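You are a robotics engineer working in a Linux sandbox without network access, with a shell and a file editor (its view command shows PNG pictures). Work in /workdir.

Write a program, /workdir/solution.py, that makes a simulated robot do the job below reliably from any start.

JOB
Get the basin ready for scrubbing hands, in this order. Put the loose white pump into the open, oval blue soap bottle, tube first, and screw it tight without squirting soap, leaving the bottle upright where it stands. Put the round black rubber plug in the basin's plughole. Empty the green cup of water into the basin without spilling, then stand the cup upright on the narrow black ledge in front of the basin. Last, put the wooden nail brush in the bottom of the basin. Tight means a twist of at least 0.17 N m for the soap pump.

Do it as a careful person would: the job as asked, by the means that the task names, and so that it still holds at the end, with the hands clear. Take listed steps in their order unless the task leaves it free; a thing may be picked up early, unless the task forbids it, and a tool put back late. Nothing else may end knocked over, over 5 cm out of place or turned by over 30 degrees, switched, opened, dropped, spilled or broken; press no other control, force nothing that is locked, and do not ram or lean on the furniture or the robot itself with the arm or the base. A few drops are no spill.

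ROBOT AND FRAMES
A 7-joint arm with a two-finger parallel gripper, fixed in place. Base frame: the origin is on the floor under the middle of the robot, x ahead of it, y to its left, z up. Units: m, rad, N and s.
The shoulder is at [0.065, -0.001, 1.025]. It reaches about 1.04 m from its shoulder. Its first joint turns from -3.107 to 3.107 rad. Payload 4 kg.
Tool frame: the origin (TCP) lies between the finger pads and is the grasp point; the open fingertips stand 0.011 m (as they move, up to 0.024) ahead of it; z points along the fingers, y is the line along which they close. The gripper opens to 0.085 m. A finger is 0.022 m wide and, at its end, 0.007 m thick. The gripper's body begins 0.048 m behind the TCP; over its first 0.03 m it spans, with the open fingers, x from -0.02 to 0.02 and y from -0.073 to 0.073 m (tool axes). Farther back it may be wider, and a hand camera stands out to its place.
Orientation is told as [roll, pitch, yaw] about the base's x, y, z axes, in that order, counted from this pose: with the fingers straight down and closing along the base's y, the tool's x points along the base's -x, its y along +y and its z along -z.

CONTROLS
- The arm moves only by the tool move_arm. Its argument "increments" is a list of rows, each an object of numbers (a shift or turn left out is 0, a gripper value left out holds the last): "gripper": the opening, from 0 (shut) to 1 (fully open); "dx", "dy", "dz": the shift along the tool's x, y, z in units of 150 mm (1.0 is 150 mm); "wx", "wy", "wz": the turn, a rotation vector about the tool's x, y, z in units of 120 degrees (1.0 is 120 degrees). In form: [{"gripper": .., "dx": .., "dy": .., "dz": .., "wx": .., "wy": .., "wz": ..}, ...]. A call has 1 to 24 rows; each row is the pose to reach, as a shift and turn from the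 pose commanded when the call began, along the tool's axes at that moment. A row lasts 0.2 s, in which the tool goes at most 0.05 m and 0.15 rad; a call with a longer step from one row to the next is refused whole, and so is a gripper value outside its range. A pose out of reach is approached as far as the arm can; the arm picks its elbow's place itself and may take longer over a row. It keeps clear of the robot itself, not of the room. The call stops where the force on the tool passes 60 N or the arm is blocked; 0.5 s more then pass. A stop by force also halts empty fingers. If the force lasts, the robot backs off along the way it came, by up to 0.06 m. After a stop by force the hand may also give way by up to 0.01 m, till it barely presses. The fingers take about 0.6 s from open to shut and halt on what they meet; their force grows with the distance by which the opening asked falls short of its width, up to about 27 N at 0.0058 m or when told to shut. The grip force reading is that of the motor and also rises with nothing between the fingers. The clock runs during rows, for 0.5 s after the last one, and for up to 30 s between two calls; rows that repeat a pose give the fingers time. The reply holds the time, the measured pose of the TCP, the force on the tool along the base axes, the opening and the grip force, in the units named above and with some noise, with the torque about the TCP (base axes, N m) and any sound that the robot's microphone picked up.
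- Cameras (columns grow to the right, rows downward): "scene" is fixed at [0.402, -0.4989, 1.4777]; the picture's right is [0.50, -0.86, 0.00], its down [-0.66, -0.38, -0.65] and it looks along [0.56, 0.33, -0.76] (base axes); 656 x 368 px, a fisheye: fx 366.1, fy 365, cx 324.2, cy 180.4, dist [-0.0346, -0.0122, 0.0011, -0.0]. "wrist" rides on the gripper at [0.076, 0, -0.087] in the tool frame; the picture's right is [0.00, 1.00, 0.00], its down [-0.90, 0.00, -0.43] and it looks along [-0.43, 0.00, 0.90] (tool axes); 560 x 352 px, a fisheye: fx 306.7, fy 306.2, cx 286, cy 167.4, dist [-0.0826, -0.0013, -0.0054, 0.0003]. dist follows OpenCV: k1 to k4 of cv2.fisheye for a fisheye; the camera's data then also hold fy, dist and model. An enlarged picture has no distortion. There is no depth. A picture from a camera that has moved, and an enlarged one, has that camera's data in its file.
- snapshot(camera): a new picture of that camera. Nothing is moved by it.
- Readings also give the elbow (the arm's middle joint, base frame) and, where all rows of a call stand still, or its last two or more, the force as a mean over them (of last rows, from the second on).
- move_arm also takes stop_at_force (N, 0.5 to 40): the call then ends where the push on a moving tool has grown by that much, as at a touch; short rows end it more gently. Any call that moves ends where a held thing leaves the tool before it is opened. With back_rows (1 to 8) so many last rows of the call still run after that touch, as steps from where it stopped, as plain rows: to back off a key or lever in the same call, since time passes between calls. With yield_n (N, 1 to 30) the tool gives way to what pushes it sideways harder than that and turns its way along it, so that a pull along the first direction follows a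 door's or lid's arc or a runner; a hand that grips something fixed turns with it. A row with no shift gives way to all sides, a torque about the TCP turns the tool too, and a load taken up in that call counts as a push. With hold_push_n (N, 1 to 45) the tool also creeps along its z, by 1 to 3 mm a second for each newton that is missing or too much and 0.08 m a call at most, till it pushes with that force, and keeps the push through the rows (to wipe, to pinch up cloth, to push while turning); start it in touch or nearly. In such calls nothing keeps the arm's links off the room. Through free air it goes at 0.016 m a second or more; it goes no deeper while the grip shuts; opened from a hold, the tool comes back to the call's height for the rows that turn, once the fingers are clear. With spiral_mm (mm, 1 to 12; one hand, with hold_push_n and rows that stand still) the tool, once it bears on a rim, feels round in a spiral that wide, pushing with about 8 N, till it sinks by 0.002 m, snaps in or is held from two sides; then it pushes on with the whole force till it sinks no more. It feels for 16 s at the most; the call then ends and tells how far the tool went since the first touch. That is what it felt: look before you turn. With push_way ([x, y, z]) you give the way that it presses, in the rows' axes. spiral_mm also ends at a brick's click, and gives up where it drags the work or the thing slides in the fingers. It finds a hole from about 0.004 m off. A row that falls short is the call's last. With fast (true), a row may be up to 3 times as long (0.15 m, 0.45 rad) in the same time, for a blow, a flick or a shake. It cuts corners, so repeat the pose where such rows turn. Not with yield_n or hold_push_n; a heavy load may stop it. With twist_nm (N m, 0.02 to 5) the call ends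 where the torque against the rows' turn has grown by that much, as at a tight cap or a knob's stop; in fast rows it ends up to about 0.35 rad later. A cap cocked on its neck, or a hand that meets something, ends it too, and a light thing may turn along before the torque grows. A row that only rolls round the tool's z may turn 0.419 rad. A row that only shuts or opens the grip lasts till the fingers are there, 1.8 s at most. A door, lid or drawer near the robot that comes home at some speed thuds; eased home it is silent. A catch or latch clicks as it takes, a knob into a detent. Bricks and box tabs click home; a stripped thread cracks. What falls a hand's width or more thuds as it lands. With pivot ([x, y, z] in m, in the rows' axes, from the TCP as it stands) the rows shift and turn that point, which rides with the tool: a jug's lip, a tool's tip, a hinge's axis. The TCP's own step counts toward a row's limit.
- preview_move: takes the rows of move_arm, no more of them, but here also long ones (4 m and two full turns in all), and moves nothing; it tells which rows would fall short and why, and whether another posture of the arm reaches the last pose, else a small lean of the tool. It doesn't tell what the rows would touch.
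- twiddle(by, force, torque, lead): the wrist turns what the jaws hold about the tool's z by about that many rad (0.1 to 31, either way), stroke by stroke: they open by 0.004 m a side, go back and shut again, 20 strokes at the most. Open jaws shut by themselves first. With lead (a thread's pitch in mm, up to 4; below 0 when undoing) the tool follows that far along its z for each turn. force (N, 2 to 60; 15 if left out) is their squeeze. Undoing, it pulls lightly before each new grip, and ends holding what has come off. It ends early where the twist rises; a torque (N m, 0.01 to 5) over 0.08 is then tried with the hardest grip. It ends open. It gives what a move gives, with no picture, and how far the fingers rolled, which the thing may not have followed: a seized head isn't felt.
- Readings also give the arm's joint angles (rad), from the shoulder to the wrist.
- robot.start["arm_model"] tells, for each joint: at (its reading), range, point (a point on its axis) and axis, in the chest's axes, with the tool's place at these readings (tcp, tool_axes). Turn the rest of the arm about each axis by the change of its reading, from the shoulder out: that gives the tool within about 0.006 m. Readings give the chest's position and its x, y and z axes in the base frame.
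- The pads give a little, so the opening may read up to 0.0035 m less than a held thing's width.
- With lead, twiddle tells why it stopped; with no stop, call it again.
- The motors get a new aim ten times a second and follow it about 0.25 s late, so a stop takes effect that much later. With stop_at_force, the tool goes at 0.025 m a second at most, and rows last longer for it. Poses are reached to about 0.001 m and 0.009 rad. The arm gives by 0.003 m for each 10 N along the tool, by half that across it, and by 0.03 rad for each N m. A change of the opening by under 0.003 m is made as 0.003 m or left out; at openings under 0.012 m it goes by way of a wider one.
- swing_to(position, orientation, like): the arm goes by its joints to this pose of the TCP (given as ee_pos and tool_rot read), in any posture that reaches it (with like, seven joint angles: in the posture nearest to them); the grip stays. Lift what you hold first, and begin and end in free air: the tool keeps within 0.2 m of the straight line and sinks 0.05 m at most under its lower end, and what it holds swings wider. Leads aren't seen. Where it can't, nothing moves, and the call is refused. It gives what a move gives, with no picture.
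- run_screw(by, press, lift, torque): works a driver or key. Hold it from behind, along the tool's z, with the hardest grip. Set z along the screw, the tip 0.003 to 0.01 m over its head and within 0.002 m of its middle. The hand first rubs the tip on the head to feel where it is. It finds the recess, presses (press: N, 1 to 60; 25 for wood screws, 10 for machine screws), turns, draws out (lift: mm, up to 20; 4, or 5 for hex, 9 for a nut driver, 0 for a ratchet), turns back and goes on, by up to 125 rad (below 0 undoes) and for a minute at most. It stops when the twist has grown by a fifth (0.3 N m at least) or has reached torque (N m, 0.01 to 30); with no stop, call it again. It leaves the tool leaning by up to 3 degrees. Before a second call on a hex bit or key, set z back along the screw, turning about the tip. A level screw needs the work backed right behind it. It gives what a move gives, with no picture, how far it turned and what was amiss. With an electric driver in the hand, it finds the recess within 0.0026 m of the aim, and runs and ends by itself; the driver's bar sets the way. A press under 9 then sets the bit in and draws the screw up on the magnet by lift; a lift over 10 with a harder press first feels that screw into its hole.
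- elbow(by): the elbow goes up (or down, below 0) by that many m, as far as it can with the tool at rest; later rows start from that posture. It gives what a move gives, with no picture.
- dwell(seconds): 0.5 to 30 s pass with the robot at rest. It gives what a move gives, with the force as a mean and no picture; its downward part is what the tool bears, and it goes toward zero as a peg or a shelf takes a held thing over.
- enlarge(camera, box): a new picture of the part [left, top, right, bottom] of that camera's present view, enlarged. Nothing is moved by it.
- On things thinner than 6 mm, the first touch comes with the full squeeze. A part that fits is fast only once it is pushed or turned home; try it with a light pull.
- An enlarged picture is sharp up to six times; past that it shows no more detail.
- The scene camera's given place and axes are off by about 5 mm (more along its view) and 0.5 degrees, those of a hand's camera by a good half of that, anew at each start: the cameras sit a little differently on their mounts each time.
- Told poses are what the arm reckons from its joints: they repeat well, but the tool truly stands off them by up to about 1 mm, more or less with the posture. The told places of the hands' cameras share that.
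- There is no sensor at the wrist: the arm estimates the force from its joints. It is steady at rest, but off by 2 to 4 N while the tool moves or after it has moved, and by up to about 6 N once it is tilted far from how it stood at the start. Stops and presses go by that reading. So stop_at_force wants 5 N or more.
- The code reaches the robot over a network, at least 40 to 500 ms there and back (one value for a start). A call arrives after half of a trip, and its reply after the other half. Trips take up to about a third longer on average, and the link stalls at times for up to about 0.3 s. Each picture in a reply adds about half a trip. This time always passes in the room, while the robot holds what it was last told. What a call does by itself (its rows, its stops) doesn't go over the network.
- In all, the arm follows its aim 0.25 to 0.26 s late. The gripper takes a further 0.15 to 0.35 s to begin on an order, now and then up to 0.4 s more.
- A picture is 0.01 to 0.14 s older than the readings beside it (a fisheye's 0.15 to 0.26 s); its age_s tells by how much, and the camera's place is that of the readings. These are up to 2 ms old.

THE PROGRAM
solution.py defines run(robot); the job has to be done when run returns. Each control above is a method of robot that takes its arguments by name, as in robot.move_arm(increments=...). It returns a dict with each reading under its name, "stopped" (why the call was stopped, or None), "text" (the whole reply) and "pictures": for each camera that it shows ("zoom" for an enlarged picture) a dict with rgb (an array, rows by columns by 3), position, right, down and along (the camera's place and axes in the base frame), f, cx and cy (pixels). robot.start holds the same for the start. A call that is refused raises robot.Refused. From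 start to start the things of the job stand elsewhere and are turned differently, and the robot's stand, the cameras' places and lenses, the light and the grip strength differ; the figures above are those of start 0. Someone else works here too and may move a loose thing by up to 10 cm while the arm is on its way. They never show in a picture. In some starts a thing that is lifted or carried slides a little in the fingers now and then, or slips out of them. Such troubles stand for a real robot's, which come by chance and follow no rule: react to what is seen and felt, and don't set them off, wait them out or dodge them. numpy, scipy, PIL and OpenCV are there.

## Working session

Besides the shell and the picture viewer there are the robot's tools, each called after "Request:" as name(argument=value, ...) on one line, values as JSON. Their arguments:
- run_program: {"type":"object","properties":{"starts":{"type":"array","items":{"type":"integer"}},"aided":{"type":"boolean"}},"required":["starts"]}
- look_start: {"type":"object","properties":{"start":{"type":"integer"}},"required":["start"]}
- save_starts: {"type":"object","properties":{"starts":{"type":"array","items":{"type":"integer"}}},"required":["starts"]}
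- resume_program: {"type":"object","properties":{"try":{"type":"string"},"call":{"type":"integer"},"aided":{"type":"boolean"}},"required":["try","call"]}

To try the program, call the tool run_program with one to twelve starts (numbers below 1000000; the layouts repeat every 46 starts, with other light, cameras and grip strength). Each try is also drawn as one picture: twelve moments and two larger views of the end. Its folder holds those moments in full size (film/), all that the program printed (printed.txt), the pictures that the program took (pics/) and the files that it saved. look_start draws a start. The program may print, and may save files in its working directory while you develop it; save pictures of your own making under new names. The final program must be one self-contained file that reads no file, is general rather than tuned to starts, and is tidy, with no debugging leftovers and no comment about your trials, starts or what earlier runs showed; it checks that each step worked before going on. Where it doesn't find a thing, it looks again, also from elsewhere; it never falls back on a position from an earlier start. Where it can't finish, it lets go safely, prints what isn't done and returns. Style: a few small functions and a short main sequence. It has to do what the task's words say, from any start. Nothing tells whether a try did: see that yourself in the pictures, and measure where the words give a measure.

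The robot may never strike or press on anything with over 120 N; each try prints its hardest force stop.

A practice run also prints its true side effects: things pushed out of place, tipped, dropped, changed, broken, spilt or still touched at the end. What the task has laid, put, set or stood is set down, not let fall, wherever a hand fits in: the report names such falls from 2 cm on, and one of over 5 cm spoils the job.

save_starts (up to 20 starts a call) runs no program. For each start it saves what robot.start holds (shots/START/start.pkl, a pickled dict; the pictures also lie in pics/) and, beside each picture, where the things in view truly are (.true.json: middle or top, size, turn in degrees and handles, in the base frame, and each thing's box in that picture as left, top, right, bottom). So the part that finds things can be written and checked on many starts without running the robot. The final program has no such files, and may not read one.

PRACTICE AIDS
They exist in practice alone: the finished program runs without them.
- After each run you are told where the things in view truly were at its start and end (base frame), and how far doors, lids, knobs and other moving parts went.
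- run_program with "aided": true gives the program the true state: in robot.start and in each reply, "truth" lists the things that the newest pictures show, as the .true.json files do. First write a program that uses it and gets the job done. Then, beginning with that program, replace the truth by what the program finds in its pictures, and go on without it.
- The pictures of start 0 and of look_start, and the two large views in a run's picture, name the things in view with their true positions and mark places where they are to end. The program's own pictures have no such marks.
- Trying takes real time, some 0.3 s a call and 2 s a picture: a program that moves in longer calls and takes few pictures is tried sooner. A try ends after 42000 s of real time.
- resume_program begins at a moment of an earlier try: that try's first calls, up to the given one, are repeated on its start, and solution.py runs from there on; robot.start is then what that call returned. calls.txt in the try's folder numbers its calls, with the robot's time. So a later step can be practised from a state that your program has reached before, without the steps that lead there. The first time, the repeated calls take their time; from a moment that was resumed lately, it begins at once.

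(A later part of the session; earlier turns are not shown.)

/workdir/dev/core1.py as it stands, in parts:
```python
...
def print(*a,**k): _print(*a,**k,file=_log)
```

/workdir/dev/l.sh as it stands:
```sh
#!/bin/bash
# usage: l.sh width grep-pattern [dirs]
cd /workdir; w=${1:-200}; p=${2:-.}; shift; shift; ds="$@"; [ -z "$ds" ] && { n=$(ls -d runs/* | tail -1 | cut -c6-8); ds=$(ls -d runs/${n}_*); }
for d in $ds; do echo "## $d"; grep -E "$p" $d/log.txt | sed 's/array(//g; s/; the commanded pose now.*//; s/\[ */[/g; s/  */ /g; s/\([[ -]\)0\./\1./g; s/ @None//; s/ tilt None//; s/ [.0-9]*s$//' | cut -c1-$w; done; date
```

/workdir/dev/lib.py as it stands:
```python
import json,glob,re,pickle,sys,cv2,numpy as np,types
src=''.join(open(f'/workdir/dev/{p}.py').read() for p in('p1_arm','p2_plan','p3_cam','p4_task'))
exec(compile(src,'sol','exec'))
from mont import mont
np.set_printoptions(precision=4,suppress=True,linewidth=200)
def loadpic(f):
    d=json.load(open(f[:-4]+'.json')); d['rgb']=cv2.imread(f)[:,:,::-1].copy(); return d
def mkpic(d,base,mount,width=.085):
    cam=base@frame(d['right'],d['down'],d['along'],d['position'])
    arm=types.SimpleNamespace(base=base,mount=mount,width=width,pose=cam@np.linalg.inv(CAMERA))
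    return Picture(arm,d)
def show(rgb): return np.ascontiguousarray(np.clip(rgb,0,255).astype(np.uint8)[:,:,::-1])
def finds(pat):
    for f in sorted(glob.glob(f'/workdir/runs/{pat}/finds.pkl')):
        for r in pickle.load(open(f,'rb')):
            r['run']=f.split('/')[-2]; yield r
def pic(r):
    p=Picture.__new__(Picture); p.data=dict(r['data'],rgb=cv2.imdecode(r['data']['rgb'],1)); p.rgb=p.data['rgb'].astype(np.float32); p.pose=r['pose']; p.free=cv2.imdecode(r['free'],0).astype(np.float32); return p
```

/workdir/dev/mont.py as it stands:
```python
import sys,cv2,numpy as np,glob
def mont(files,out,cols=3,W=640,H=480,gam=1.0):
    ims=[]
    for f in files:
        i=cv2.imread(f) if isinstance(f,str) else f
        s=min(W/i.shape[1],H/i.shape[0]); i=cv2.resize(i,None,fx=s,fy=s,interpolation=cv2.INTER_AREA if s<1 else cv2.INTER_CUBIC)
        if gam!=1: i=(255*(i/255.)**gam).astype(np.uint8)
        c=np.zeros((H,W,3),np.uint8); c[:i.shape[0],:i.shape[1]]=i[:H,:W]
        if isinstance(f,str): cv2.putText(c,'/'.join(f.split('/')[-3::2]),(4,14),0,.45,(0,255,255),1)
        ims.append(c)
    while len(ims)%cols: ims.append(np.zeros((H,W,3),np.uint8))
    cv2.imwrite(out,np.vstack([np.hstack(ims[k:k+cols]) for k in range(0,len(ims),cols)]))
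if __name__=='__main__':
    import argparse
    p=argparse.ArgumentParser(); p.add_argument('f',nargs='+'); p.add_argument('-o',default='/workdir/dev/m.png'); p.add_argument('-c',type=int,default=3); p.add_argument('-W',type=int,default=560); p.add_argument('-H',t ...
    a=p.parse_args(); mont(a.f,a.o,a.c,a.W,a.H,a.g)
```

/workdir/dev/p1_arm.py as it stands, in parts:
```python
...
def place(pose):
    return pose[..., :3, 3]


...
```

Request:
run_program(starts=[200,201,205,212,213,214,215,216,217,218], aided=true)

```text
start 200: the program ran to its end; ended at 570 s after 317 calls; force stops 0; side effects: none; picture: runs/034_start200/film.png
truly, at the start (base frame, m): blue soap bottle middle [0.36, 0.37, 0.805], turned -51.0 degrees; rubber basin plug middle [0.464, 0.245, 0.763], turned 143.0 degrees; plughole top [0.525, 0.55, 0.772], turned -45.0 degrees; plastic cup middle [0.581, -0.065, 0.794], turned 120.0 degrees; white basin middle [0.527, 0.556, 0.808], turned -45.0 degrees; basin ledge top [0.355, 0.383, 0.744], turned -45.0 degrees; nail brush middle [0.269, 0.51, 0.761], turned -78.0 degrees; basin top [0.527, 0.556, 0.78], turned -45.0 degrees
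truly, at the end (base frame, m): blue soap bottle middle [0.356, 0.379, 0.805], turned -56.0 degrees; rubber basin plug middle [0.525, 0.549, 0.791], turned 102.0 degrees; plughole top [0.525, 0.55, 0.772], turned -45.0 degrees; plastic cup middle [0.457, 0.285, 0.794], turned 160.0 degrees; white basin middle [0.527, 0.556, 0.808], turned -45.0 degrees; basin ledge top [0.355, 0.383, 0.744], turned -45.0 degrees; nail brush middle [0.475, 0.565, 0.798], turned 107.0 degrees; basin top [0.527, 0.556, 0.78], turned -45.0 degrees; soap pump head middle [0.355, 0.387, 0.895], slid to -0.0 (shut 0.0, open 0.011); soap pump middle [0.356, 0.379, 0.813], turned -175.0 degrees; tap knob middle [0.603, 0.626, 1.034], turned to 0.0 degrees (shut 0.0, open 90.0)
truly, parts that move: tap knob turns from 0 (shut) to 90 (open) degrees: 0 at the start, 0 to 0 on the way, 0 at the end; soap pump head slides from 0 (shut) to 11 (open) mm: -0 at the start, -0 to 0.7 on the way, -0 at the end; spare pump head slides from 0 (shut) to 11 (open) mm: -0 at the start, -0 to -0 on the way, -0 at the end
put_brush: the brush is not lifted

start 201: the program ran to its end; ended at 594 s after 327 calls; force stops 0; side effects: nail brush tipped; picture: runs/034_start201/film.png
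truly, at the start (base frame, m): blue soap bottle middle [0.289, 0.299, 0.805], turned -51.0 degrees; rubber basin plug middle [0.446, 0.206, 0.763], turned 83.0 degrees; plughole top [0.455, 0.479, 0.772], turned -45.0 degrees; plastic cup middle [0.49, 0.053, 0.794], turned 69.0 degrees; white basin middle [0.457, 0.485, 0.808], turned -45.0 degrees; basin ledge top [0.284, 0.313, 0.744], turned -45.0 degrees; nail brush middle [0.199, 0.418, 0.761], turned -66.0 degrees; basin top [0.457, 0.485, 0.78], turned -45.0 degrees; spare pump head middle [0.723, -0.127, 0.895], slid to -0.0 (shut 0.0, open 0.011); spare pump middle [0.728, -0.12, 0.813], turned -37.0 degrees; clear spare bottle middle [0.728, -0.12, 0.805], turned -37.0 degrees
truly, at the end (base frame, m): blue soap bottle middle [0.285, 0.289, 0.805], turned -57.0 degrees; rubber basin plug middle [0.455, 0.479, 0.791], turned 101.0 degrees; plughole top [0.455, 0.479, 0.772], turned -45.0 degrees; plastic cup middle [0.423, 0.171, 0.794], turned 97.0 degrees; white basin middle [0.457, 0.485, 0.808], turned -45.0 degrees; nail brush middle [0.391, 0.508, 0.799], turned -109.0 degrees; basin top [0.457, 0.485, 0.78], turned -45.0 degrees; soap pump head middle [0.278, 0.284, 0.895], slid to -0.0 (shut 0.0, open 0.011); soap pump middle [0.285, 0.289, 0.813], turned -56.0 degrees; tap knob middle [0.532, 0.555, 1.034], turned to 0.0 degrees (shut 0.0, open 90.0)
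truly, parts that move: spare pump head slides from 0 (shut) to 11 (open) mm: -0 at the start, -0 to -0 on the way, -0 at the end; soap pump head slides from 0 (shut) to 11 (open) mm: -0 at the start, -0 to 0.6 on the way, -0 at the end; tap knob turns from 0 (shut) to 90 (open) degrees: 0 at the start, 0 to 0 on the way, 0 at the end
put_brush: there is no clear way
put_brush: the arm was stopped on its way

start 205: the program ran to its end; ended at 612 s after 330 calls; force stops 0; side effects: none; picture: runs/034_start205/film.png
truly, at the start (base frame, m): blue soap bottle middle [0.289, 0.37, 0.805], turned -51.0 degrees; rubber basin plug middle [0.41, 0.232, 0.763], turned -138.0 degrees; plughole top [0.454, 0.55, 0.772], turned -45.0 degrees; plastic cup middle [0.486, 0.004, 0.794], turned 104.0 degrees; white basin middle [0.457, 0.556, 0.808], turned -45.0 degrees; basin ledge top [0.284, 0.383, 0.744], turned -45.0 degrees; nail brush middle [0.177, 0.529, 0.761], turned -73.0 degrees; basin top [0.457, 0.556, 0.78], turned -45.0 degrees; soap pump middle [0.335, 0.356, 0.758], turned 26.0 degrees; soap pump head middle [0.364, 0.278, 0.755], slid to -0.0 (shut 0.0, open 0.011)
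truly, at the end (base frame, m): blue soap bottle middle [0.295, 0.368, 0.805], turned -55.0 degrees; rubber basin plug middle [0.454, 0.55, 0.791], turned -15.0 degrees; plughole top [0.454, 0.55, 0.772], turned -45.0 degrees; plastic cup middle [0.427, 0.242, 0.794], turned -43.0 degrees; white basin middle [0.457, 0.556, 0.808], turned -45.0 degrees; basin ledge top [0.284, 0.383, 0.744], turned -45.0 degrees; nail brush middle [0.483, 0.499, 0.798], turned -167.0 degrees; basin top [0.457, 0.556, 0.78], turned -45.0 degrees; soap pump head middle [0.293, 0.377, 0.895], slid to -0.0 (shut 0.0, open 0.011); soap pump middle [0.295, 0.368, 0.813], turned -173.0 degrees; tap knob middle [0.532, 0.626, 1.034], turned to 0.0 degrees (shut 0.0, open 90.0)
truly, parts that move: soap pump head slides from 0 (shut) to 11 (open) mm: -0 at the start, -0 to 0.8 on the way, -0 at the end; tap knob turns from 0 (shut) to 90 (open) degrees: 0 at the start, 0 to 0 on the way, 0 at the end; spare pump head slides from 0 (shut) to 11 (open) mm: -0 at the start, -0 to -0 on the way, -0 at the end; top vanity unit drawer slides from 0 (shut) to 415 (open) mm: 0 at the start, 0 to 0 on the way, 0 at the end

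start 212: the program ran to its end; ended at 713 s after 361 calls; force stops 1, the hardest at 60 N; side effects: none; picture: runs/034_start212/film.png
truly, at the start (base frame, m): blue soap bottle middle [0.254, 0.335, 0.805], turned -51.0 degrees; rubber basin plug middle [0.366, 0.197, 0.763], turned -16.0 degrees; plughole top [0.419, 0.514, 0.772], turned -45.0 degrees; plastic cup middle [0.561, 0.126, 0.794], turned 15.0 degrees; white basin middle [0.421, 0.521, 0.808], turned -45.0 degrees; basin ledge top [0.249, 0.348, 0.744], turned -45.0 degrees; nail brush middle [0.17, 0.432, 0.761], turned 107.0 degrees; basin top [0.421, 0.521, 0.78], turned -45.0 degrees; soap pump head middle [0.328, 0.243, 0.755], slid to -0.0 (shut 0.0, open 0.011); soap pump middle [0.299, 0.32, 0.758], turned 26.0 degrees; tap knob middle [0.497, 0.591, 1.034], turned to 0.0 degrees (shut 0.0, open 90.0)
truly, at the end (base frame, m): blue soap bottle middle [0.261, 0.345, 0.805], turned -48.0 degrees; rubber basin plug middle [0.419, 0.514, 0.791], turned -79.0 degrees; plughole top [0.419, 0.514, 0.772], turned -45.0 degrees; plastic cup middle [0.561, 0.126, 0.794], turned 15.0 degrees; white basin middle [0.421, 0.521, 0.808], turned -45.0 degrees; nail brush middle [0.17, 0.432, 0.761], turned 107.0 degrees; basin top [0.421, 0.521, 0.78], turned -45.0 degrees; soap pump head middle [0.257, 0.353, 0.895], slid to -0.0 (shut 0.0, open 0.011); soap pump middle [0.261, 0.345, 0.813], turned -156.0 degrees; tap knob middle [0.497, 0.591, 1.034], turned to 0.0 degrees (shut 0.0, open 90.0)
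truly, parts that move: soap pump head slides from 0 (shut) to 11 (open) mm: -0 at the start, -0 to 0.7 on the way, -0 at the end; tap knob turns from 0 (shut) to 90 (open) degrees: 0 at the start, 0 to 0 on the way, 0 at the end; spare pump head slides from 0 (shut) to 11 (open) mm: -0 at the start, -0 to -0 on the way, -0 at the end
put_plug: the plug is nowhere to be seen
put_plug: the plug is nowhere to be seen
put_plug: the plug is nowhere to be seen
put_plug: the plug is nowhere to be seen
Not done: plug the basin; empty the cup and stand it on the ledge; put the brush in the basin

start 213: the program ran to its end; ended at 1056 s after 519 calls; force stops 0; side effects: nail brush tipped; nail brush was dropped, not set down; nail brush was let fall 12 cm into its place; picture: runs/034_start213/film.png
truly, at the start (base frame, m): blue soap bottle middle [0.325, 0.405, 0.805], turned -51.0 degrees; rubber basin plug middle [0.499, 0.288, 0.763], turned 141.0 degrees; plughole top [0.49, 0.585, 0.772], turned -45.0 degrees; plastic cup middle [0.736, 0.144, 0.794], turned -141.0 degrees; white basin middle [0.492, 0.591, 0.808], turned -45.0 degrees; nail brush middle [0.195, 0.591, 0.761], turned 51.0 degrees; basin top [0.492, 0.591, 0.78], turned -45.0 degrees; soap pump head middle [0.399, 0.314, 0.755], slid to -0.0 (shut 0.0, open 0.011); soap pump middle [0.37, 0.391, 0.758], turned 26.0 degrees
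truly, at the end (base frame, m): blue soap bottle middle [0.328, 0.408, 0.805], turned -49.0 degrees; rubber basin plug middle [0.49, 0.585, 0.791], turned 101.0 degrees; plughole top [0.49, 0.585, 0.772], turned -45.0 degrees; plastic cup middle [0.464, 0.273, 0.794], turned 3.0 degrees; white basin middle [0.492, 0.591, 0.808], turned -45.0 degrees; nail brush middle [0.246, 0.681, 0.762], turned 43.0 degrees; basin top [0.492, 0.591, 0.78], turned -45.0 degrees; tap knob middle [0.568, 0.661, 1.034], turned to 0.0 degrees (shut 0.0, open 90.0); soap pump head middle [0.326, 0.417, 0.895], slid to -0.0 (shut 0.0, open 0.011); soap pump middle [0.328, 0.408, 0.813], turned -169.0 degrees
truly, parts that move: soap pump head slides from 0 (shut) to 11 (open) mm: -0 at the start, -0 to 0.7 on the way, -0 at the end; tap knob turns from 0 (shut) to 90 (open) degrees: 0 at the start, 0 to 0 on the way, 0 at the end; spare pump head slides from 0 (shut) to 11 (open) mm: -0 at the start, -0 to -0 on the way, -0 at the end; lotion pump head slides from 0 (shut) to 11 (open) mm: -0 at the start, -0 to -0 on the way, -0 at the end
put_brush: there is no clear way
put_brush: the brush is nowhere to be seen
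put_brush: the brush is nowhere to be seen
put_brush: the brush is nowhere to be seen
Not done: put the brush in the basin

start 214: the program ran to its end; ended at 512 s after 306 calls; force stops 0; side effects: none; picture: runs/034_start214/film.png
truly, at the start (base frame, m): blue soap bottle middle [0.289, 0.37, 0.805], turned -51.0 degrees; rubber basin plug middle [0.443, 0.28, 0.763], turned -34.0 degrees; plughole top [0.454, 0.55, 0.772], turned -45.0 degrees; plastic cup middle [0.666, 0.198, 0.794], turned -57.0 degrees; white basin middle [0.457, 0.556, 0.808], turned -45.0 degrees; nail brush middle [0.215, 0.448, 0.761], turned 108.0 degrees; basin top [0.457, 0.556, 0.78], turned -45.0 degrees
truly, at the end (base frame, m): blue soap bottle middle [0.294, 0.366, 0.805], turned -51.0 degrees; rubber basin plug middle [0.455, 0.55, 0.791], turned -75.0 degrees; plughole top [0.454, 0.55, 0.772], turned -45.0 degrees; plastic cup middle [0.403, 0.262, 0.794], turned 3.0 degrees; white basin middle [0.457, 0.556, 0.808], turned -45.0 degrees; nail brush middle [0.474, 0.507, 0.797], turned 165.0 degrees; basin top [0.457, 0.556, 0.78], turned -45.0 degrees; soap pump head middle [0.291, 0.374, 0.895], slid to -0.0 (shut 0.0, open 0.011); soap pump middle [0.294, 0.366, 0.813], turned -161.0 degrees; tap knob middle [0.532, 0.626, 1.034], turned to 0.0 degrees (shut 0.0, open 90.0)
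truly, parts that move: tap knob turns from 0 (shut) to 90 (open) degrees: 0 at the start, 0 to 0 on the way, 0 at the end; soap pump head slides from 0 (shut) to 11 (open) mm: -0 at the start, -0 to 0.6 on the way, -0 at the end; spare pump head slides from 0 (shut) to 11 (open) mm: -0 at the start, -0 to -0 on the way, -0 at the end; lotion pump head slides from 0 (shut) to 11 (open) mm: -0 at the start, -0 to -0 on the way, -0 at the end

start 215: the program ran to its end; ended at 694 s after 341 calls; force stops 0; side effects: none; picture: runs/034_start215/film.png
truly, at the start (base frame, m): blue soap bottle middle [0.289, 0.37, 0.805], turned -51.0 degrees; rubber basin plug middle [0.445, 0.261, 0.763], turned 162.0 degrees; plughole top [0.454, 0.55, 0.772], turned -45.0 degrees; plastic cup middle [0.363, -0.008, 0.794], turned 43.0 degrees; white basin middle [0.457, 0.556, 0.808], turned -45.0 degrees; basin ledge top [0.284, 0.383, 0.744], turned -45.0 degrees; nail brush middle [0.154, 0.586, 0.761], turned 58.0 degrees; basin top [0.457, 0.556, 0.78], turned -45.0 degrees
truly, at the end (base frame, m): blue soap bottle middle [0.291, 0.39, 0.805], turned -48.0 degrees; rubber basin plug middle [0.454, 0.55, 0.791], turned 137.0 degrees; plughole top [0.454, 0.55, 0.772], turned -45.0 degrees; plastic cup middle [0.405, 0.264, 0.794], turned 73.0 degrees; white basin middle [0.457, 0.556, 0.808], turned -45.0 degrees; basin ledge top [0.284, 0.383, 0.744], turned -45.0 degrees; nail brush middle [0.503, 0.518, 0.798], turned 71.0 degrees; basin top [0.457, 0.556, 0.78], turned -45.0 degrees; soap pump head middle [0.288, 0.398, 0.895], slid to -0.0 (shut 0.0, open 0.011); soap pump middle [0.291, 0.39, 0.813], turned -158.0 degrees;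 tap knob middle [0.532, 0.626, 1.034], turned to 0.0 degrees (shut 0.0, open 90.0)
truly, parts that move: soap pump head slides from 0 (shut) to 11 (open) mm: -0 at the start, -0 to 0.7 on the way, -0 at the end; tap knob turns from 0 (shut) to 90 (open) degrees: 0 at the start, 0 to 0 on the way, 0 at the end; spare pump head slides from 0 (shut) to 11 (open) mm: -0 at the start, -0 to -0 on the way, -0 at the end

start 216: the program ran to its end; ended at 480 s after 270 calls; force stops 0; side effects: none; picture: runs/034_start216/film.png
truly, at the start (base frame, m): blue soap bottle middle [0.324, 0.335, 0.805], turned -51.0 degrees; rubber basin plug middle [0.503, 0.175, 0.763], turned 122.0 degrees; plughole top [0.49, 0.514, 0.772], turned -45.0 degrees; plastic cup middle [0.581, 0.032, 0.794], turned 172.0 degrees; white basin middle [0.492, 0.521, 0.808], turned -45.0 degrees; nail brush middle [0.186, 0.451, 0.761], turned -36.0 degrees; basin top [0.492, 0.521, 0.78], turned -45.0 degrees
truly, at the end (base frame, m): blue soap bottle middle [0.33, 0.334, 0.805], turned -56.0 degrees; rubber basin plug middle [0.49, 0.514, 0.792], turned 106.0 degrees; plughole top [0.49, 0.514, 0.772], turned -45.0 degrees; plastic cup middle [0.458, 0.206, 0.794], turned -156.0 degrees; white basin middle [0.492, 0.521, 0.808], turned -45.0 degrees; nail brush middle [0.424, 0.516, 0.799], turned -85.0 degrees; basin top [0.492, 0.521, 0.78], turned -45.0 degrees; soap pump head middle [0.329, 0.342, 0.895], slid to -0.0 (shut 0.0, open 0.011); soap pump middle [0.33, 0.334, 0.813], turned -175.0 degrees; tap knob middle [0.568, 0.591, 1.034], turned to 0.0 degrees (shut 0.0, open 90.0)
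truly, parts that move: tap knob turns from 0 (shut) to 90 (open) degrees: 0 at the start, 0 to 0 on the way, 0 at the end; soap pump head slides from 0 (shut) to 11 (open) mm: -0 at the start, -0 to 0.6 on the way, -0 at the end; spare pump head slides from 0 (shut) to 11 (open) mm: -0 at the start, -0 to -0 on the way, -0 at the end

start 217: the program ran to its end; ended at 368 s after 221 calls; force stops 0; side effects: none; picture: runs/034_start217/film.png
truly, at the start (base frame, m): blue soap bottle middle [0.218, 0.37, 0.805], turned -51.0 degrees; rubber basin plug middle [0.385, 0.207, 0.763], turned -138.0 degrees; plughole top [0.384, 0.55, 0.772], turned -45.0 degrees; plastic cup middle [0.436, 0.05, 0.794], turned 91.0 degrees; white basin middle [0.386, 0.556, 0.808], turned -45.0 degrees; basin ledge top [0.213, 0.383, 0.744], turned -45.0 degrees; nail brush middle [0.085, 0.495, 0.761], turned -176.0 degrees; basin top [0.386, 0.556, 0.78], turned -45.0 degrees; soap pump middle [0.264, 0.356, 0.758], turned 26.0 degrees; soap pump head middle [0.293, 0.278, 0.755], slid to -0.0 (shut 0.0, open 0.011); tap knob middle [0.461, 0.626, 1.034], turned to 0.0 degrees (shut 0.0, open 90.0)
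truly, at the end (base frame, m): blue soap bottle middle [0.216, 0.371, 0.805], turned -58.0 degrees; rubber basin plug middle [0.385, 0.207, 0.763], turned -138.0 degrees; plughole top [0.384, 0.55, 0.772], turned -45.0 degrees; plastic cup middle [0.436, 0.05, 0.794], turned 91.0 degrees; white basin middle [0.386, 0.556, 0.808], turned -45.0 degrees; basin ledge top [0.213, 0.383, 0.744], turned -45.0 degrees; nail brush middle [0.085, 0.495, 0.761], turned -176.0 degrees; basin top [0.386, 0.556, 0.78], turned -45.0 degrees; soap pump head middle [0.211, 0.378, 0.895], slid to -0.0 (shut 0.0, open 0.011); soap pump middle [0.216, 0.371, 0.813], turned -139.0 degrees; tap knob middle [0.461, 0.626, 1.034], turned to 0.0 degrees (shut 0.0, open 90.0)
truly, parts that move: soap pump head slides from 0 (shut) to 11 (open) mm: -0 at the start, -0 to 0.6 on the way, -0 at the end; tap knob turns from 0 (shut) to 90 (open) degrees: 0 at the start, 0 to 0 on the way, 0 at the end
insert_pump: the pump has slid too far in the fingers
tighten_pump: the arm cannot get to its place
tighten_pump: the arm cannot get to its place
tighten_pump: the arm cannot get to its place
tighten_pump: the arm cannot get to its place
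Not done: screw the pump tight; plug the basin; empty the cup and stand it on the ledge; put the brush in the basin

start 218: the program ran to its end; ended at 540 s after 304 calls; force stops 0; side effects: none; picture: runs/034_start218/film.png
truly, at the start (base frame, m): blue soap bottle middle [0.254, 0.405, 0.805], turned -51.0 degrees; rubber basin plug middle [0.442, 0.267, 0.763], turned 111.0 degrees; plughole top [0.419, 0.585, 0.772], turned -45.0 degrees; plastic cup middle [0.636, 0.072, 0.794], turned 141.0 degrees; white basin middle [0.421, 0.591, 0.808], turned -45.0 degrees; nail brush middle [0.124, 0.586, 0.761], turned 177.0 degrees; basin top [0.421, 0.591, 0.78], turned -45.0 degrees
truly, at the end (base frame, m): blue soap bottle middle [0.253, 0.404, 0.805], turned -50.0 degrees; rubber basin plug middle [0.419, 0.585, 0.791], turned 105.0 degrees; plughole top [0.419, 0.585, 0.772], turned -45.0 degrees; plastic cup middle [0.636, 0.072, 0.794], turned 141.0 degrees; white basin middle [0.421, 0.591, 0.808], turned -45.0 degrees; nail brush middle [0.124, 0.586, 0.761], turned 177.0 degrees; basin top [0.421, 0.591, 0.78], turned -45.0 degrees; soap pump head middle [0.252, 0.412, 0.895], slid to -0.0 (shut 0.0, open 0.011); soap pump middle [0.253, 0.404, 0.813], turned -169.0 degrees; tap knob middle [0.497, 0.661, 1.034], turned to 0.0 degrees (shut 0.0, open 90.0)
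truly, parts that move: tap knob turns from 0 (shut) to 90 (open) degrees: 0 at the start, 0 to 0 on the way, 0 at the end; soap pump head slides from 0 (shut) to 11 (open) mm: -0 at the start, -0 to 0.7 on the way, -0 at the end; spare pump head slides from 0 (shut) to 11 (open) mm: -0 at the start, -0 to -0 on the way, -0 at the end
put_plug: the plug is nowhere to be seen
put_plug: the plug is nowhere to be seen
put_plug: the plug is nowhere to be seen
put_plug: the plug is nowhere to be seen
Not done: plug the basin; empty the cup and stand it on the ledge; put the brush in the basin
```

```bash
cd /workdir/dev && ./l.sh 260 '!!|=====|text|stopped|force' runs/034_start2{00,01,12,13,17,18} | grep -v 'feel_for' | grep -v 'refused swing' | cut -c1-250 | head -120
```

```text
## runs/034_start200
===== get_bearings [. . .]
===== insert_pump [.8565 2.9365 -2.3361]
===== tighten_pump [.8565 2.9365 -2.3361]
===== put_plug [.8565 2.9365 -2.3361]
===== empty_cup [.8565 2.9365 -2.3361]
===== put_brush [.8565 2.9365 -2.3361]
m put_brush 481.4 [-.1559 -.2606 .8934] q [1.5 .5 -. 2.1 1.3 .5 2.3] F [-3. 3. 1.] w .0008 2.6 ['stopped in row 4: the held thing left the tool; the commanded pose is now the measured one']
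!! the brush is not lifted put_brush
## runs/034_start201
===== get_bearings [. . .]
===== insert_pump [3.0264 .7423 -3.3374]
===== tighten_pump [3.0264 .7423 -3.3374]
===== put_plug [3.0264 .7423 -3.3374]
===== empty_cup [3.0264 .7423 -3.3374]
===== put_brush [3.0264 .7423 -3.3374]
!! there is no clear way detour<travel<bring<put_br
m swing<travel<go_over<surve 534.2 [.3266 -.2839 1.0804] q [-.1 .3 -. 1.4 -.3 1.4 1.7] F [2. -. -1.] w .0 24.8 ['heard: thud', 'stopped: the held thing left the tool; the commanded pose is now the measured one']
!! the arm was stopped on its way swing<travel<go_over<surve
## runs/034_start212
===== get_bearings [. . .]
===== insert_pump [.7591 -2.3199 1.006 ]
===== tighten_pump [.7591 -2.3199 1.006 ]
===== put_plug [.7591 -2.3199 1.006 ]
m grip<take<put_plug 472.3 [.195 -.2638 .7864] q [.4 .7 -.1 2. -.2 .7 2.6] F [1. 1. 5.] w .0039 40.1 ['stopped in row 1: the force on the tool passed its limit at 60 N (the readings are from after the stop); the commanded pose is now']
## runs/034_start213
===== get_bearings [. . .]
===== insert_pump [1.8172 .2417 2.3345]
===== tighten_pump [1.8172 .2417 2.3345]
===== put_plug [1.8172 .2417 2.3345]
===== empty_cup [1.8172 .2417 2.3345]
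===== put_brush [1.8172 .2417 2.3345]
!! there is no clear way detour<travel<bring<put_br
m free_hand 623.3 [-.2205 -.1669 .9057] q [1.5 .7 -. 2.1 2.7 .8 2.8] F [. -1. 3.] w .0384 24.4 ["stopped in row 2: the force on the tool changed by as much as was asked
## runs/034_start217
===== get_bearings [. . .]
===== insert_pump [-1.6317 .9256 4.0047]
!! the pump has slid too far in the fingers slide<insert_pump
===== tighten_pump [-1.6317 .9256 4.0047]
## runs/034_start218
===== get_bearings [. . .]
===== insert_pump [-1.2602 -.2452 4.3333]
===== tighten_pump [-1.2602 -.2452 4.3333]
===== put_plug [-1.2602 -.2452 4.3333]
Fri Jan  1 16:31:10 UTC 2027
```

```bash
cd /workdir/dev && ./l.sh 200 '.' runs/034_start212 | sed -n '/===== put_plug/,$p' | head -48; ./l.sh 200 ' f ' runs/034_start218 | grep plug | grep -v plughole | head -20
```

```text
===== put_plug [.7591 -2.3199 1.006 ]
m reach<travel<go_over<surve 444.5 [.1707 -.2718 1.0824] q [.5 -.1 -. 1.8 -.1 1.1 .2] F [-1. -. -1.] w .0848 .0 
m grip<go_over<survey 447.0 [.1698 -.272 1.083 ] q [.5 -.1 -. 1.8 -.1 1.1 .2] F [-1. -1. -.] w .0 35.3 
 f survey plug 1.23 [.1896 -.2665] 0 off 58.8 err [-.8 .7] 0 z .763 tilt 0
 f survey cup .78 [.3782 -.1774] 0 off 263.9 err [-.4 2.1] 0 z .794 tilt 0
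 f survey brush .72 [-.1167 -.2398] -30 off 275.7 err [-2.4 -.2] -2 z .761 tilt 0
m swing<travel<go_over<look_ 455.4 [.2167 -.2819 .8811] q [.1 .4 -.1 2.1 -.6 .8 2.2] F [-1. -. .] w .0 35.1 
m grip<go_over<look_at<locat 457.2 [.2166 -.2819 .8804] q [.1 .4 -.1 2.1 -.6 .8 2.2] F [-. -. .] w .0853 .1 
 f look_at<locate<take<put_pl plug 1.25 [.1906 -.267 ] 0 off 1.1 err [.1 .3] 0 z .763 tilt 0
 f locate<take<put_plug ring .43 [.1906 -.267 ] 30 off .0 err [.1 .3] 1 z .763 tilt 0
m swing<travel<take<put_plug 460.3 [.2044 -.2588 .9016] q [.4 .4 -.1 1.8 -.1 1. 2.5] F [-1. . -2.] w .0853 .0 
m grip<take<put_plug 462.1 [.2045 -.259 .9015] q [.4 .4 -.1 1.8 -.1 1. 2.5] F [-1. . -2.] w .0403 .1 
 f still_there<take<put_plug plug 1.38 [.1911 -.2678] 30 off 1.0 err [.6 -.6] 0 z .763 tilt 0
m take<put_plug 465.8 [.205 -.2587 .8422] q [.4 .6 -.1 1.9 -.1 .9 2.5] F [-. . .] w .0403 .0 
 f still_there<take<put_plug plug 1.36 [.1906 -.267 ] 30 off .0 err [.1 .3] 0 z .763 tilt 0
m take<put_plug 468.4 [.1989 -.2626 .8124] q [.4 .6 -.1 1.9 -.2 .8 2.5] F [. -. -1.] w .0403 .1 
 f still_there<take<put_plug plug 1.27 [.1906 -.267 ] 30 off .0 err [.1 .3] 0 z .763 tilt 0
m take<put_plug 470.9 [.1939 -.2649 .7834] q [.4 .7 -.1 2. -.2 .7 2.6] F [. -1. 1.] w .0403 .0 
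m grip<take<put_plug 472.3 [.195 -.2638 .7864] q [.4 .7 -.1 2. -.2 .7 2.6] F [1. 1. 5.] w .0039 40.1 ['stopped in row 1: the force on the tool passed its limit at 60 N (the readings are from after the
 H plug in tool [-.4 1.1 -.1] world [-.1 1.2 . ] tilt 0 expected 0 @ None None
m reach<put_plug 474.0 [.2055 -.2589 .8436] q [.4 .5 -.1 1.9 -.1 .9 2.5] F [1. . -2.] w .0039 40.6 
m reach<put_plug 475.8 [.2047 -.2588 .9834] q [.4 .3 -.1 1.7 -.1 1.3 2.5] F [. . .] w .0039 39.9 
m reach<travel<bring<put_plu 477.6 [.2059 -.259 1.1101] q [.4 .3 -.1 1.4 -.1 1.7 2.4] F [-1. . -.] w .0039 40.1 
m swing<travel<bring<put_plu 482.9 [.0198 -.0096 1.1099] q [.8 .7 -. .6 -.2 1.7 1. ] F [-. . -1.] w .0039 40.1 
m reach<travel<bring<put_plu 484.5 [.0128 -.0091 .9845] q [.8 .7 -. 1. -.2 1.3 1. ] F [-1. 1. 1.] w .0039 40.0 
m put_plug 486.3 [.0096 -.0066 .8946] q [.8 .8 -. 1.2 -.2 1. 1. ] F [-1. -2. .] w .0039 40.1 
m reach<put_plug 487.7 [.0085 -.0072 .8281] q [.8 .9 -.1 1.3 -.2 .9 1.1] F [-1. -. 1.] w .0039 40.6 
 H plug in tool [-.5 .6 -.4] world [.8 .2 .3] tilt 0 expected 0 @ None None
m press<set_down<put_plug 490.8 [.0076 -.008 .8145] q [.8 .9 -.1 1.3 -.2 .9 1.1] F [1. -7. 15.] w .0039 40.7 
m press<set_down<put_plug 492.4 [.0075 -.0079 .8143] q [.8 .9 -.1 1.3 -.2 .9 1.1] F [-1. 1. 1.] w .0039 40.1 
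m grip<let_go<put_plug 493.9 [.0076 -.008 .8141] q [.8 .9 -.1 1.3 -.2 .9 1.1] F [-. -. 1.] w .04 .1 
m let_go<put_plug 495.7 [.0081 -.0081 .9145] q [.8 .8 -.1 1.2 -.1 1.1 1. ] F [. 1. -.] w .04 .2 
m reach<travel<go_over<look_ 497.1 [.0307 -.0204 .9083] q [.6 .7 -.2 1.4 -.3 .8 1.3] F [1. 1. -1.] w .04 .0 
m grip<go_over<look_at<locat 498.9 [.0308 -.0202 .9085] q [.6 .7 -.2 1.4 -.3 .8 1.3] F [1. 1. -1.] w .0853 .0 
 f look_at<locate<put_plug plug .46 [.0043 -.0065] 0 off 1.8 err [.5 -.9] 0 z .791 tilt 1
m swing<travel<go_over<surve 503.5 [.1705 -.2722 1.0827] q [.6 -.1 -. 1.9 -.1 1.1 .2] F [-2. 1. -.] w .0853 .0 
m grip<go_over<survey<locate 506.1 [.1704 -.2719 1.0827] q [.6 -.1 -. 1.9 -.1 1.1 .2] F [-2. 1. .] w .0 35.4 
 f survey<locate<put_plug plug .62 [.4816 -.3622] 0 off 335.7 err [477.8 -356.6] 0 z .791 tilt 1
m reach<travel<go_over<look_ 510.5 [.4805 -.3925 .882 ] q [-.4 .4 .2 2. -.8 .8 2. ] F [-. -2. -1.] w .0 35.5 
m grip<go_over<look_at<locat 513.1 [.4816 -.3928 .8811] q [-.4 .4 .2 2. -.8 .8 2. ] F [-1. -1. -.] w .0853 .0 
 f look_at<locate<put_plug plug .12 [.4775 -.3528] 0 off 10.3 err [473.7 -347.2] 0 z .791 tilt 1
m swing<travel<go_over<surve 516.9 [.3754 -.3153 1.0832] q [-.1 .3 . 1.4 -.3 1.5 2. ] F [-. -. .] w .0853 .1 
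m grip<go_over<survey<locate 518.7 [.3754 -.3161 1.083 ] q [-.1 .3 . 1.4 -.3 1.5 2. ] F [-. -. .] w .0 34.9 
 f survey<locate<put_plug plug .65 [.3598 -.4192] 0 off 236.5 err [356. -413.6] 0 z .791 tilt 1
m reach<travel<go_over<look_ 522.2 [.3867 -.4331 .882 ] q [-.4 .5 .1 1.9 -.4 1.1 2.6] F [-1. -. -.] w .0 36.0 
m grip<go_over<look_at<locat 524.8 [.386 -.435 .8807] q [-.4 .5 .1 1.9 -.4 1.1 2.6] F [-1. . -.] w .0848 .0 
 f look_at<locate<put_plug plug .26 [.3557 -.4405] 0 off 21.7 err [351.9 -434.9] 0 z .791 tilt 1
m swing<travel<go_over<surve 537.0 [-.0059 -.2358 1.083 ] q [1.1 .1 -.1 1.7 .3 1.2 -1.1] F [-1. -. -.] w .0848 .0 
 f survey plug 1.21 [.2438 -.2153] 0 off 133.3 err [-1. -1.3] 0 z .763 tilt 0
 f survey plug 1.23 [.2438 -.2153] 0 off 133.3 err [-1. -1.3] 0 z .763 tilt 0
 f look_at<locate<take<put_pl plug 1.27 [.2447 -.2148] 0 off 1.1 err [-. -.8] 0 z .763 tilt 0
 f locate<take<put_plug ring .40 [.2447 -.2148] -30 off .0 err [-. -.8] -6 z .763 tilt 0
 f still_there<take<put_plug plug 1.35 [.2443 -.2156] -30 off 1.0 err [-.5 -1.7] 0 z .763 tilt 0
 f still_there<take<put_plug plug 1.29 [.2443 -.2156] -30 off 1.0 err [-.5 -1.7] 0 z .763 tilt 0
 f still_there<take<put_plug plug .24 [.2658 -.2169] -30 off 21.2 err [-58.1 32.4] 0 z .763 tilt 0
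 f look_at<locate<take<put_pl plug .16 [.2735 -.2428] 0 off 40.2 err [-50.5 6.5] 0 z .763 tilt 0
 f survey<locate<take<put_plu plug 1.19 [.323 -.2501] 0 off 183.1 err [-.9 -.7] 0 z .763 tilt 0
 f look_at<locate<take<put_pl plug 1.26 [.3238 -.2496] 0 off .9 err [-.2 -.3] 0 z .763 tilt 0
 f locate<take<put_plug ring .37 [.3238 -.2496] -30 off .0 err [-.2 -.3] -4 z .763 tilt 0
 f still_there<take<put_plug plug 1.29 [.3238 -.2496] -30 off .0 err [-.2 -.3] 0 z .763 tilt 0
 f still_there<take<put_plug plug 1.08 [.3238 -.2496] -30 off .0 err [-.2 -.3] 0 z .763 tilt 0
 f still_there<take<put_plug plug 1.19 [.3229 -.2491] -30 off 1.0 err [-1. .2] 0 z .763 tilt 0
 f look_at<locate<put_plug plug .48 [.0039 -.0049] 0 off 1.1 err [.3 .5] 0 z .791 tilt 12
 f survey<locate<put_plug plug .71 [.4091 -.2346] 0 off 269.8 err [405.4 -229.2] 0 z .791 tilt 12
 f look_at<locate<put_plug plug .13 [.4216 -.2614] 0 off 29.6 err [418. -256.1] 0 z .791 tilt 12
 f survey<locate<put_plug plug .63 [.3598 -.4202] 0 off 237.0 err [356.1 -414.8] 0 z .791 tilt 12
 f look_at<locate<put_plug plug .16 [.3569 -.4434] 0 off 23.4 err [353.2 -438. ] 0 z .791 tilt 12
 f survey<locate<put_plug plug .64 [-.1951 -.1969] 0 off 363.2 err [-198.7 -191.5] 0 z .791 tilt 12
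```

```bash
cd /workdir/dev && cat > t32.py <<'E'
from lib import *
outs=[]
for r in finds('03[04]*'):
    if r['where'].startswith('look_at<locate<put_plug'):
        f=r['finds'][0]
        if f['guess'][2,3]<.76: continue
        p=pic(r); print(r['run'],'%.2f'%f['mark'],(place(f['found'])-place(f['true']))[:2]*1000,f['true'][2,3])
        im=show(255*(p.rgb/255)**.6); cv2.putText(im,'%s %.2f'%(r['run'][-3:],f['mark']),(5,40),0,1.3,(0,0,255),3); outs.append(im)
mont(outs,'m.png',5,260,260)
E
python3 t32.py; ./l.sh 170 'H plug|grip<take<put_plug' ../workdir/runs/034* 2>/dev/null | head -0; cd ..; for d in runs/034*; do echo $d; grep -B1 -E 'm grip<take<put_plug.* w 0.0[012]' $d/log.txt | cut -c1-150; grep -E 'H plug' $d/log.txt; grep 'look_at<locate<put_plug' $d/log.txt | head -1; done
```

```text
030_start201 0.81 [-0.7408 -1.7021] 0.791
030_start202 0.73 [ 0.2388 -0.4523] 0.791
030_start204 1.15 [1.223  1.8431] 0.791
030_start205 1.23 [3.069 0.861] 0.791
034_start200 1.05 [-2.7741  0.047 ] 0.791
034_start201 0.82 [-0.3268 -2.3443] 0.791
034_start205 1.07 [1.7797 0.0804] 0.791
034_start212 0.46 [ 0.5343 -0.9111] 0.791
034_start213 0.71 [-0.6576 -1.1477] 0.791
034_start214 0.64 [-2.0934 -2.2376] 0.791
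034_start215 1.01 [-0.0636  2.9445] 0.791
034_start216 0.95 [ 2.2829 -0.5898] 0.792
034_start218 0.48 [0.2749 0.4748] 0.791
runs/034_start200
m take<put_plug 342.6 [ 0.1797 -0.2654  0.7838] q [ 0.3  0.9 -0.1  1.5 -0.3  1.1  2.4] F [-1.  0.  1.] w 0.04 0.0 
m grip<take<put_plug 343.9 [ 0.1812 -0.2657  0.7867] q [ 0.3  0.9 -0.1  1.5 -0.3  1.1  2.4] F [-2.  0.  3.] w 0.0039 22.5 
  H plug in tool [ 0.8 -0.1 -0.7] world [-0.5 -0.2  1. ] tilt 2 expected 0 @ None None
  H plug in tool [ 1.7 -0.5  0.2] world [-1.6  0.4  0.5] tilt 2 expected 0 @ None None
  f look_at<locate<put_plug plug 1.05 [ 0.0008 -0.0078] 0 off 1.2 err [-2.8  0. ] 0  z 0.791 tilt 9 @None 0.0s
runs/034_start201
m take<put_plug 352.9 [ 0.1949 -0.2104  0.7839] q [ 0.1  0.7 -0.2  2.1 -0.8  0.4  2.1] F [ 1. -1. -0.] w 0.0396 0.2 
m grip<take<put_plug 354.2 [ 0.1956 -0.2104  0.7856] q [ 0.1  0.7 -0.2  2.1 -0.8  0.4  2.1] F [ 2. -0.  2.] w 0.0041 28.7 
  H plug in tool [1.  0.1 0.4] world [-0.6  0.9  0. ] tilt 0 expected 0 @ None None
  H plug in tool [1.  0.6 0.8] world [-0.7  1.2 -0.3] tilt 0 expected 0 @ None None
  f look_at<locate<put_plug plug 0.82 [ 0.0032 -0.0062] 0 off 0.5 err [-0.3 -2.3] 0  z 0.791 tilt 0 @None 0.1s
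runs/034_start205
m take<put_plug 423.7 [ 0.1925 -0.2603  0.7833] q [ 0.7  0.7  0.   1.8  0.2  0.8 -2.4] F [-1. -0.  1.] w 0.0395 0.2 
m grip<take<put_plug 425.1 [ 0.1919 -0.2595  0.7859] q [ 0.7  0.7  0.   1.8  0.2  0.8 -2.4] F [-1.  1.  5.] w 0.004 38.6 
  H plug in tool [-2.6  0.  -0.5] world [-1.9  1.9  0. ] tilt 0 expected 0 @ None None
  H plug in tool [-2.8 -0.2 -0.4] world [-2.5 -1.2 -0.2] tilt 0 expected 0 @ None None
  f look_at<locate<put_plug plug 1.07 [ 0.0022 -0.0071] 0 off 0.2 err [1.8 0.1] 0  z 0.791 tilt 0 @None 0.1s
runs/034_start212
m take<put_plug 470.9 [ 0.1939 -0.2649  0.7834] q [ 0.4  0.7 -0.1  2.  -0.2  0.7  2.6] F [ 0. -1.  1.] w 0.0403 0.0 
m grip<take<put_plug 472.3 [ 0.195  -0.2638  0.7864] q [ 0.4  0.7 -0.1  2.  -0.2  0.7  2.6] F [1. 1. 5.] w 0.0039 40.1 ['stopped in row 1: the force o
  H plug in tool [-0.4  1.1 -0.1] world [-0.1  1.2  0. ] tilt 0 expected 0 @ None None
  H plug in tool [-0.5  0.6 -0.4] world [0.8 0.2 0.3] tilt 0 expected 0 @ None None
  f look_at<locate<put_plug plug 0.46 [ 0.0043 -0.0065] 0 off 1.8 err [ 0.5 -0.9] 0  z 0.791 tilt 1 @None 0.1s
runs/034_start213
m take<put_plug 356.0 [ 0.2256 -0.2085  0.784 ] q [ 0.3  0.9 -0.   1.3 -0.4  1.1  2.3] F [ 1. -1.  2.] w 0.0405 0.1 
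m grip<take<put_plug 357.4 [ 0.2261 -0.2082  0.7859] q [ 0.3  0.9 -0.   1.3 -0.4  1.1  2.3] F [ 2. -1.  4.] w 0.0039 21.7 
  H plug in tool [ 1.5 -0.2  0.7] world [-1.6 -0.4  0. ] tilt 0 expected 0 @ None None
  H plug in tool [1.2 0.4 0.8] world [-1.   1.1 -0.2] tilt 0 expected 0 @ None None
  f look_at<locate<put_plug plug 0.71 [ 0.0002 -0.0078] 0 off 2.1 err [-0.7 -1.1] 0  z 0.791 tilt 13 @None 0.0s
runs/034_start214
m take<put_plug 352.4 [ 0.1923 -0.2071  0.7845] q [ 0.3  0.8 -0.1  1.8 -0.5  0.7  2.1] F [2. 1. 1.] w 0.0405 0.2 
m grip<take<put_plug 353.5 [ 0.1928 -0.2074  0.7844] q [ 0.3  0.8 -0.1  1.8 -0.5  0.7  2.1] F [3. 1. 0.] w 0.0041 38.9 
  H plug in tool [2.9 0.9 1.3] world [-2.7  1.9 -0. ] tilt 1 expected 0 @ None None
  H plug in tool [3.7 0.7 1.2] world [-3.5  1.7  0.4] tilt 0 expected 0 @ None None
  f look_at<locate<put_plug plug 0.64 [-0.0001 -0.0075] 0 off 2.6 err [-2.1 -2.2] 0  z 0.791 tilt 13 @None 0.0s
runs/034_start215
m take<put_plug 499.1 [ 0.2073 -0.2197  0.7837] q [ 0.2  0.8 -0.2  1.8 -0.4  0.7  2.1] F [-2. -2. -2.] w 0.04 0.1 
m grip<take<put_plug 500.8 [ 0.2071 -0.219   0.784 ] q [ 0.2  0.8 -0.2  1.8 -0.4  0.7  2.1] F [-2. -1. -2.] w 0.0115 36.1 
  H plug in tool [-2.  -0.1 -0.9] world [ 2.  -0.7  0. ] tilt 1 expected 0 @ None None
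  H plug in tool [-3.2 -0.9 -0.7] world [ 2.9 -1.7 -0.7] tilt 1 expected 0 @ None None
  f look_at<locate<put_plug plug 1.01 [ 0.0028 -0.0059] 0 off 0.5 err [-0.1  2.9] 0  z 0.791 tilt 2 @None 0.0s
runs/034_start216
m take<put_plug 323.5 [ 0.2574 -0.238   0.7838] q [ 0.2  0.8 -0.1  1.7 -0.2  0.7  2. ] F [ 1. -3. -3.] w 0.0396 0.1 
m grip<take<put_plug 324.7 [ 0.2583 -0.2368  0.7867] q [ 0.2  0.8 -0.1  1.7 -0.2  0.7  2. ] F [ 2. -3.  2.] w 0.004 16.8 
  H plug in tool [0.9 1.7 0.2] world [-0.4  1.9  0. ] tilt 0 expected 0 @ None None
  H plug in tool [-3.2  1.9 -0.3] world [ 3.7  0.  -0.4] tilt 5 expected 0 @ None None
  f look_at<locate<put_plug plug 0.95 [ 0.0067 -0.0066] 0 off 2.5 err [ 2.3 -0.6] 0  z 0.792 tilt 14 @None 0.0s
runs/034_start217
runs/034_start218
m take<put_plug 351.9 [ 0.3271 -0.2512  0.7835] q [ 0.2  0.7 -0.1  1.8 -0.3  0.6  1.8] F [3. 1. 2.] w 0.0396 0.1 
m grip<take<put_plug 353.2 [ 0.3286 -0.2486  0.7864] q [ 0.2  0.7 -0.1  1.8 -0.3  0.6  1.8] F [3. 2. 6.] w 0.004 36.0 
  H plug in tool [0.4 2.5 0.1] world [0.9 2.4 0. ] tilt 0 expected 0 @ None None
  H plug in tool [0.8 3.2 0.6] world [ 0.8  3.2 -0.4] tilt 0 expected 0 @ None None
  f look_at<locate<put_plug plug 0.48 [ 0.0039 -0.0049] 0 off 1.1 err [0.3 0.5] 0  z 0.791 tilt 12 @None 0.0s
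```

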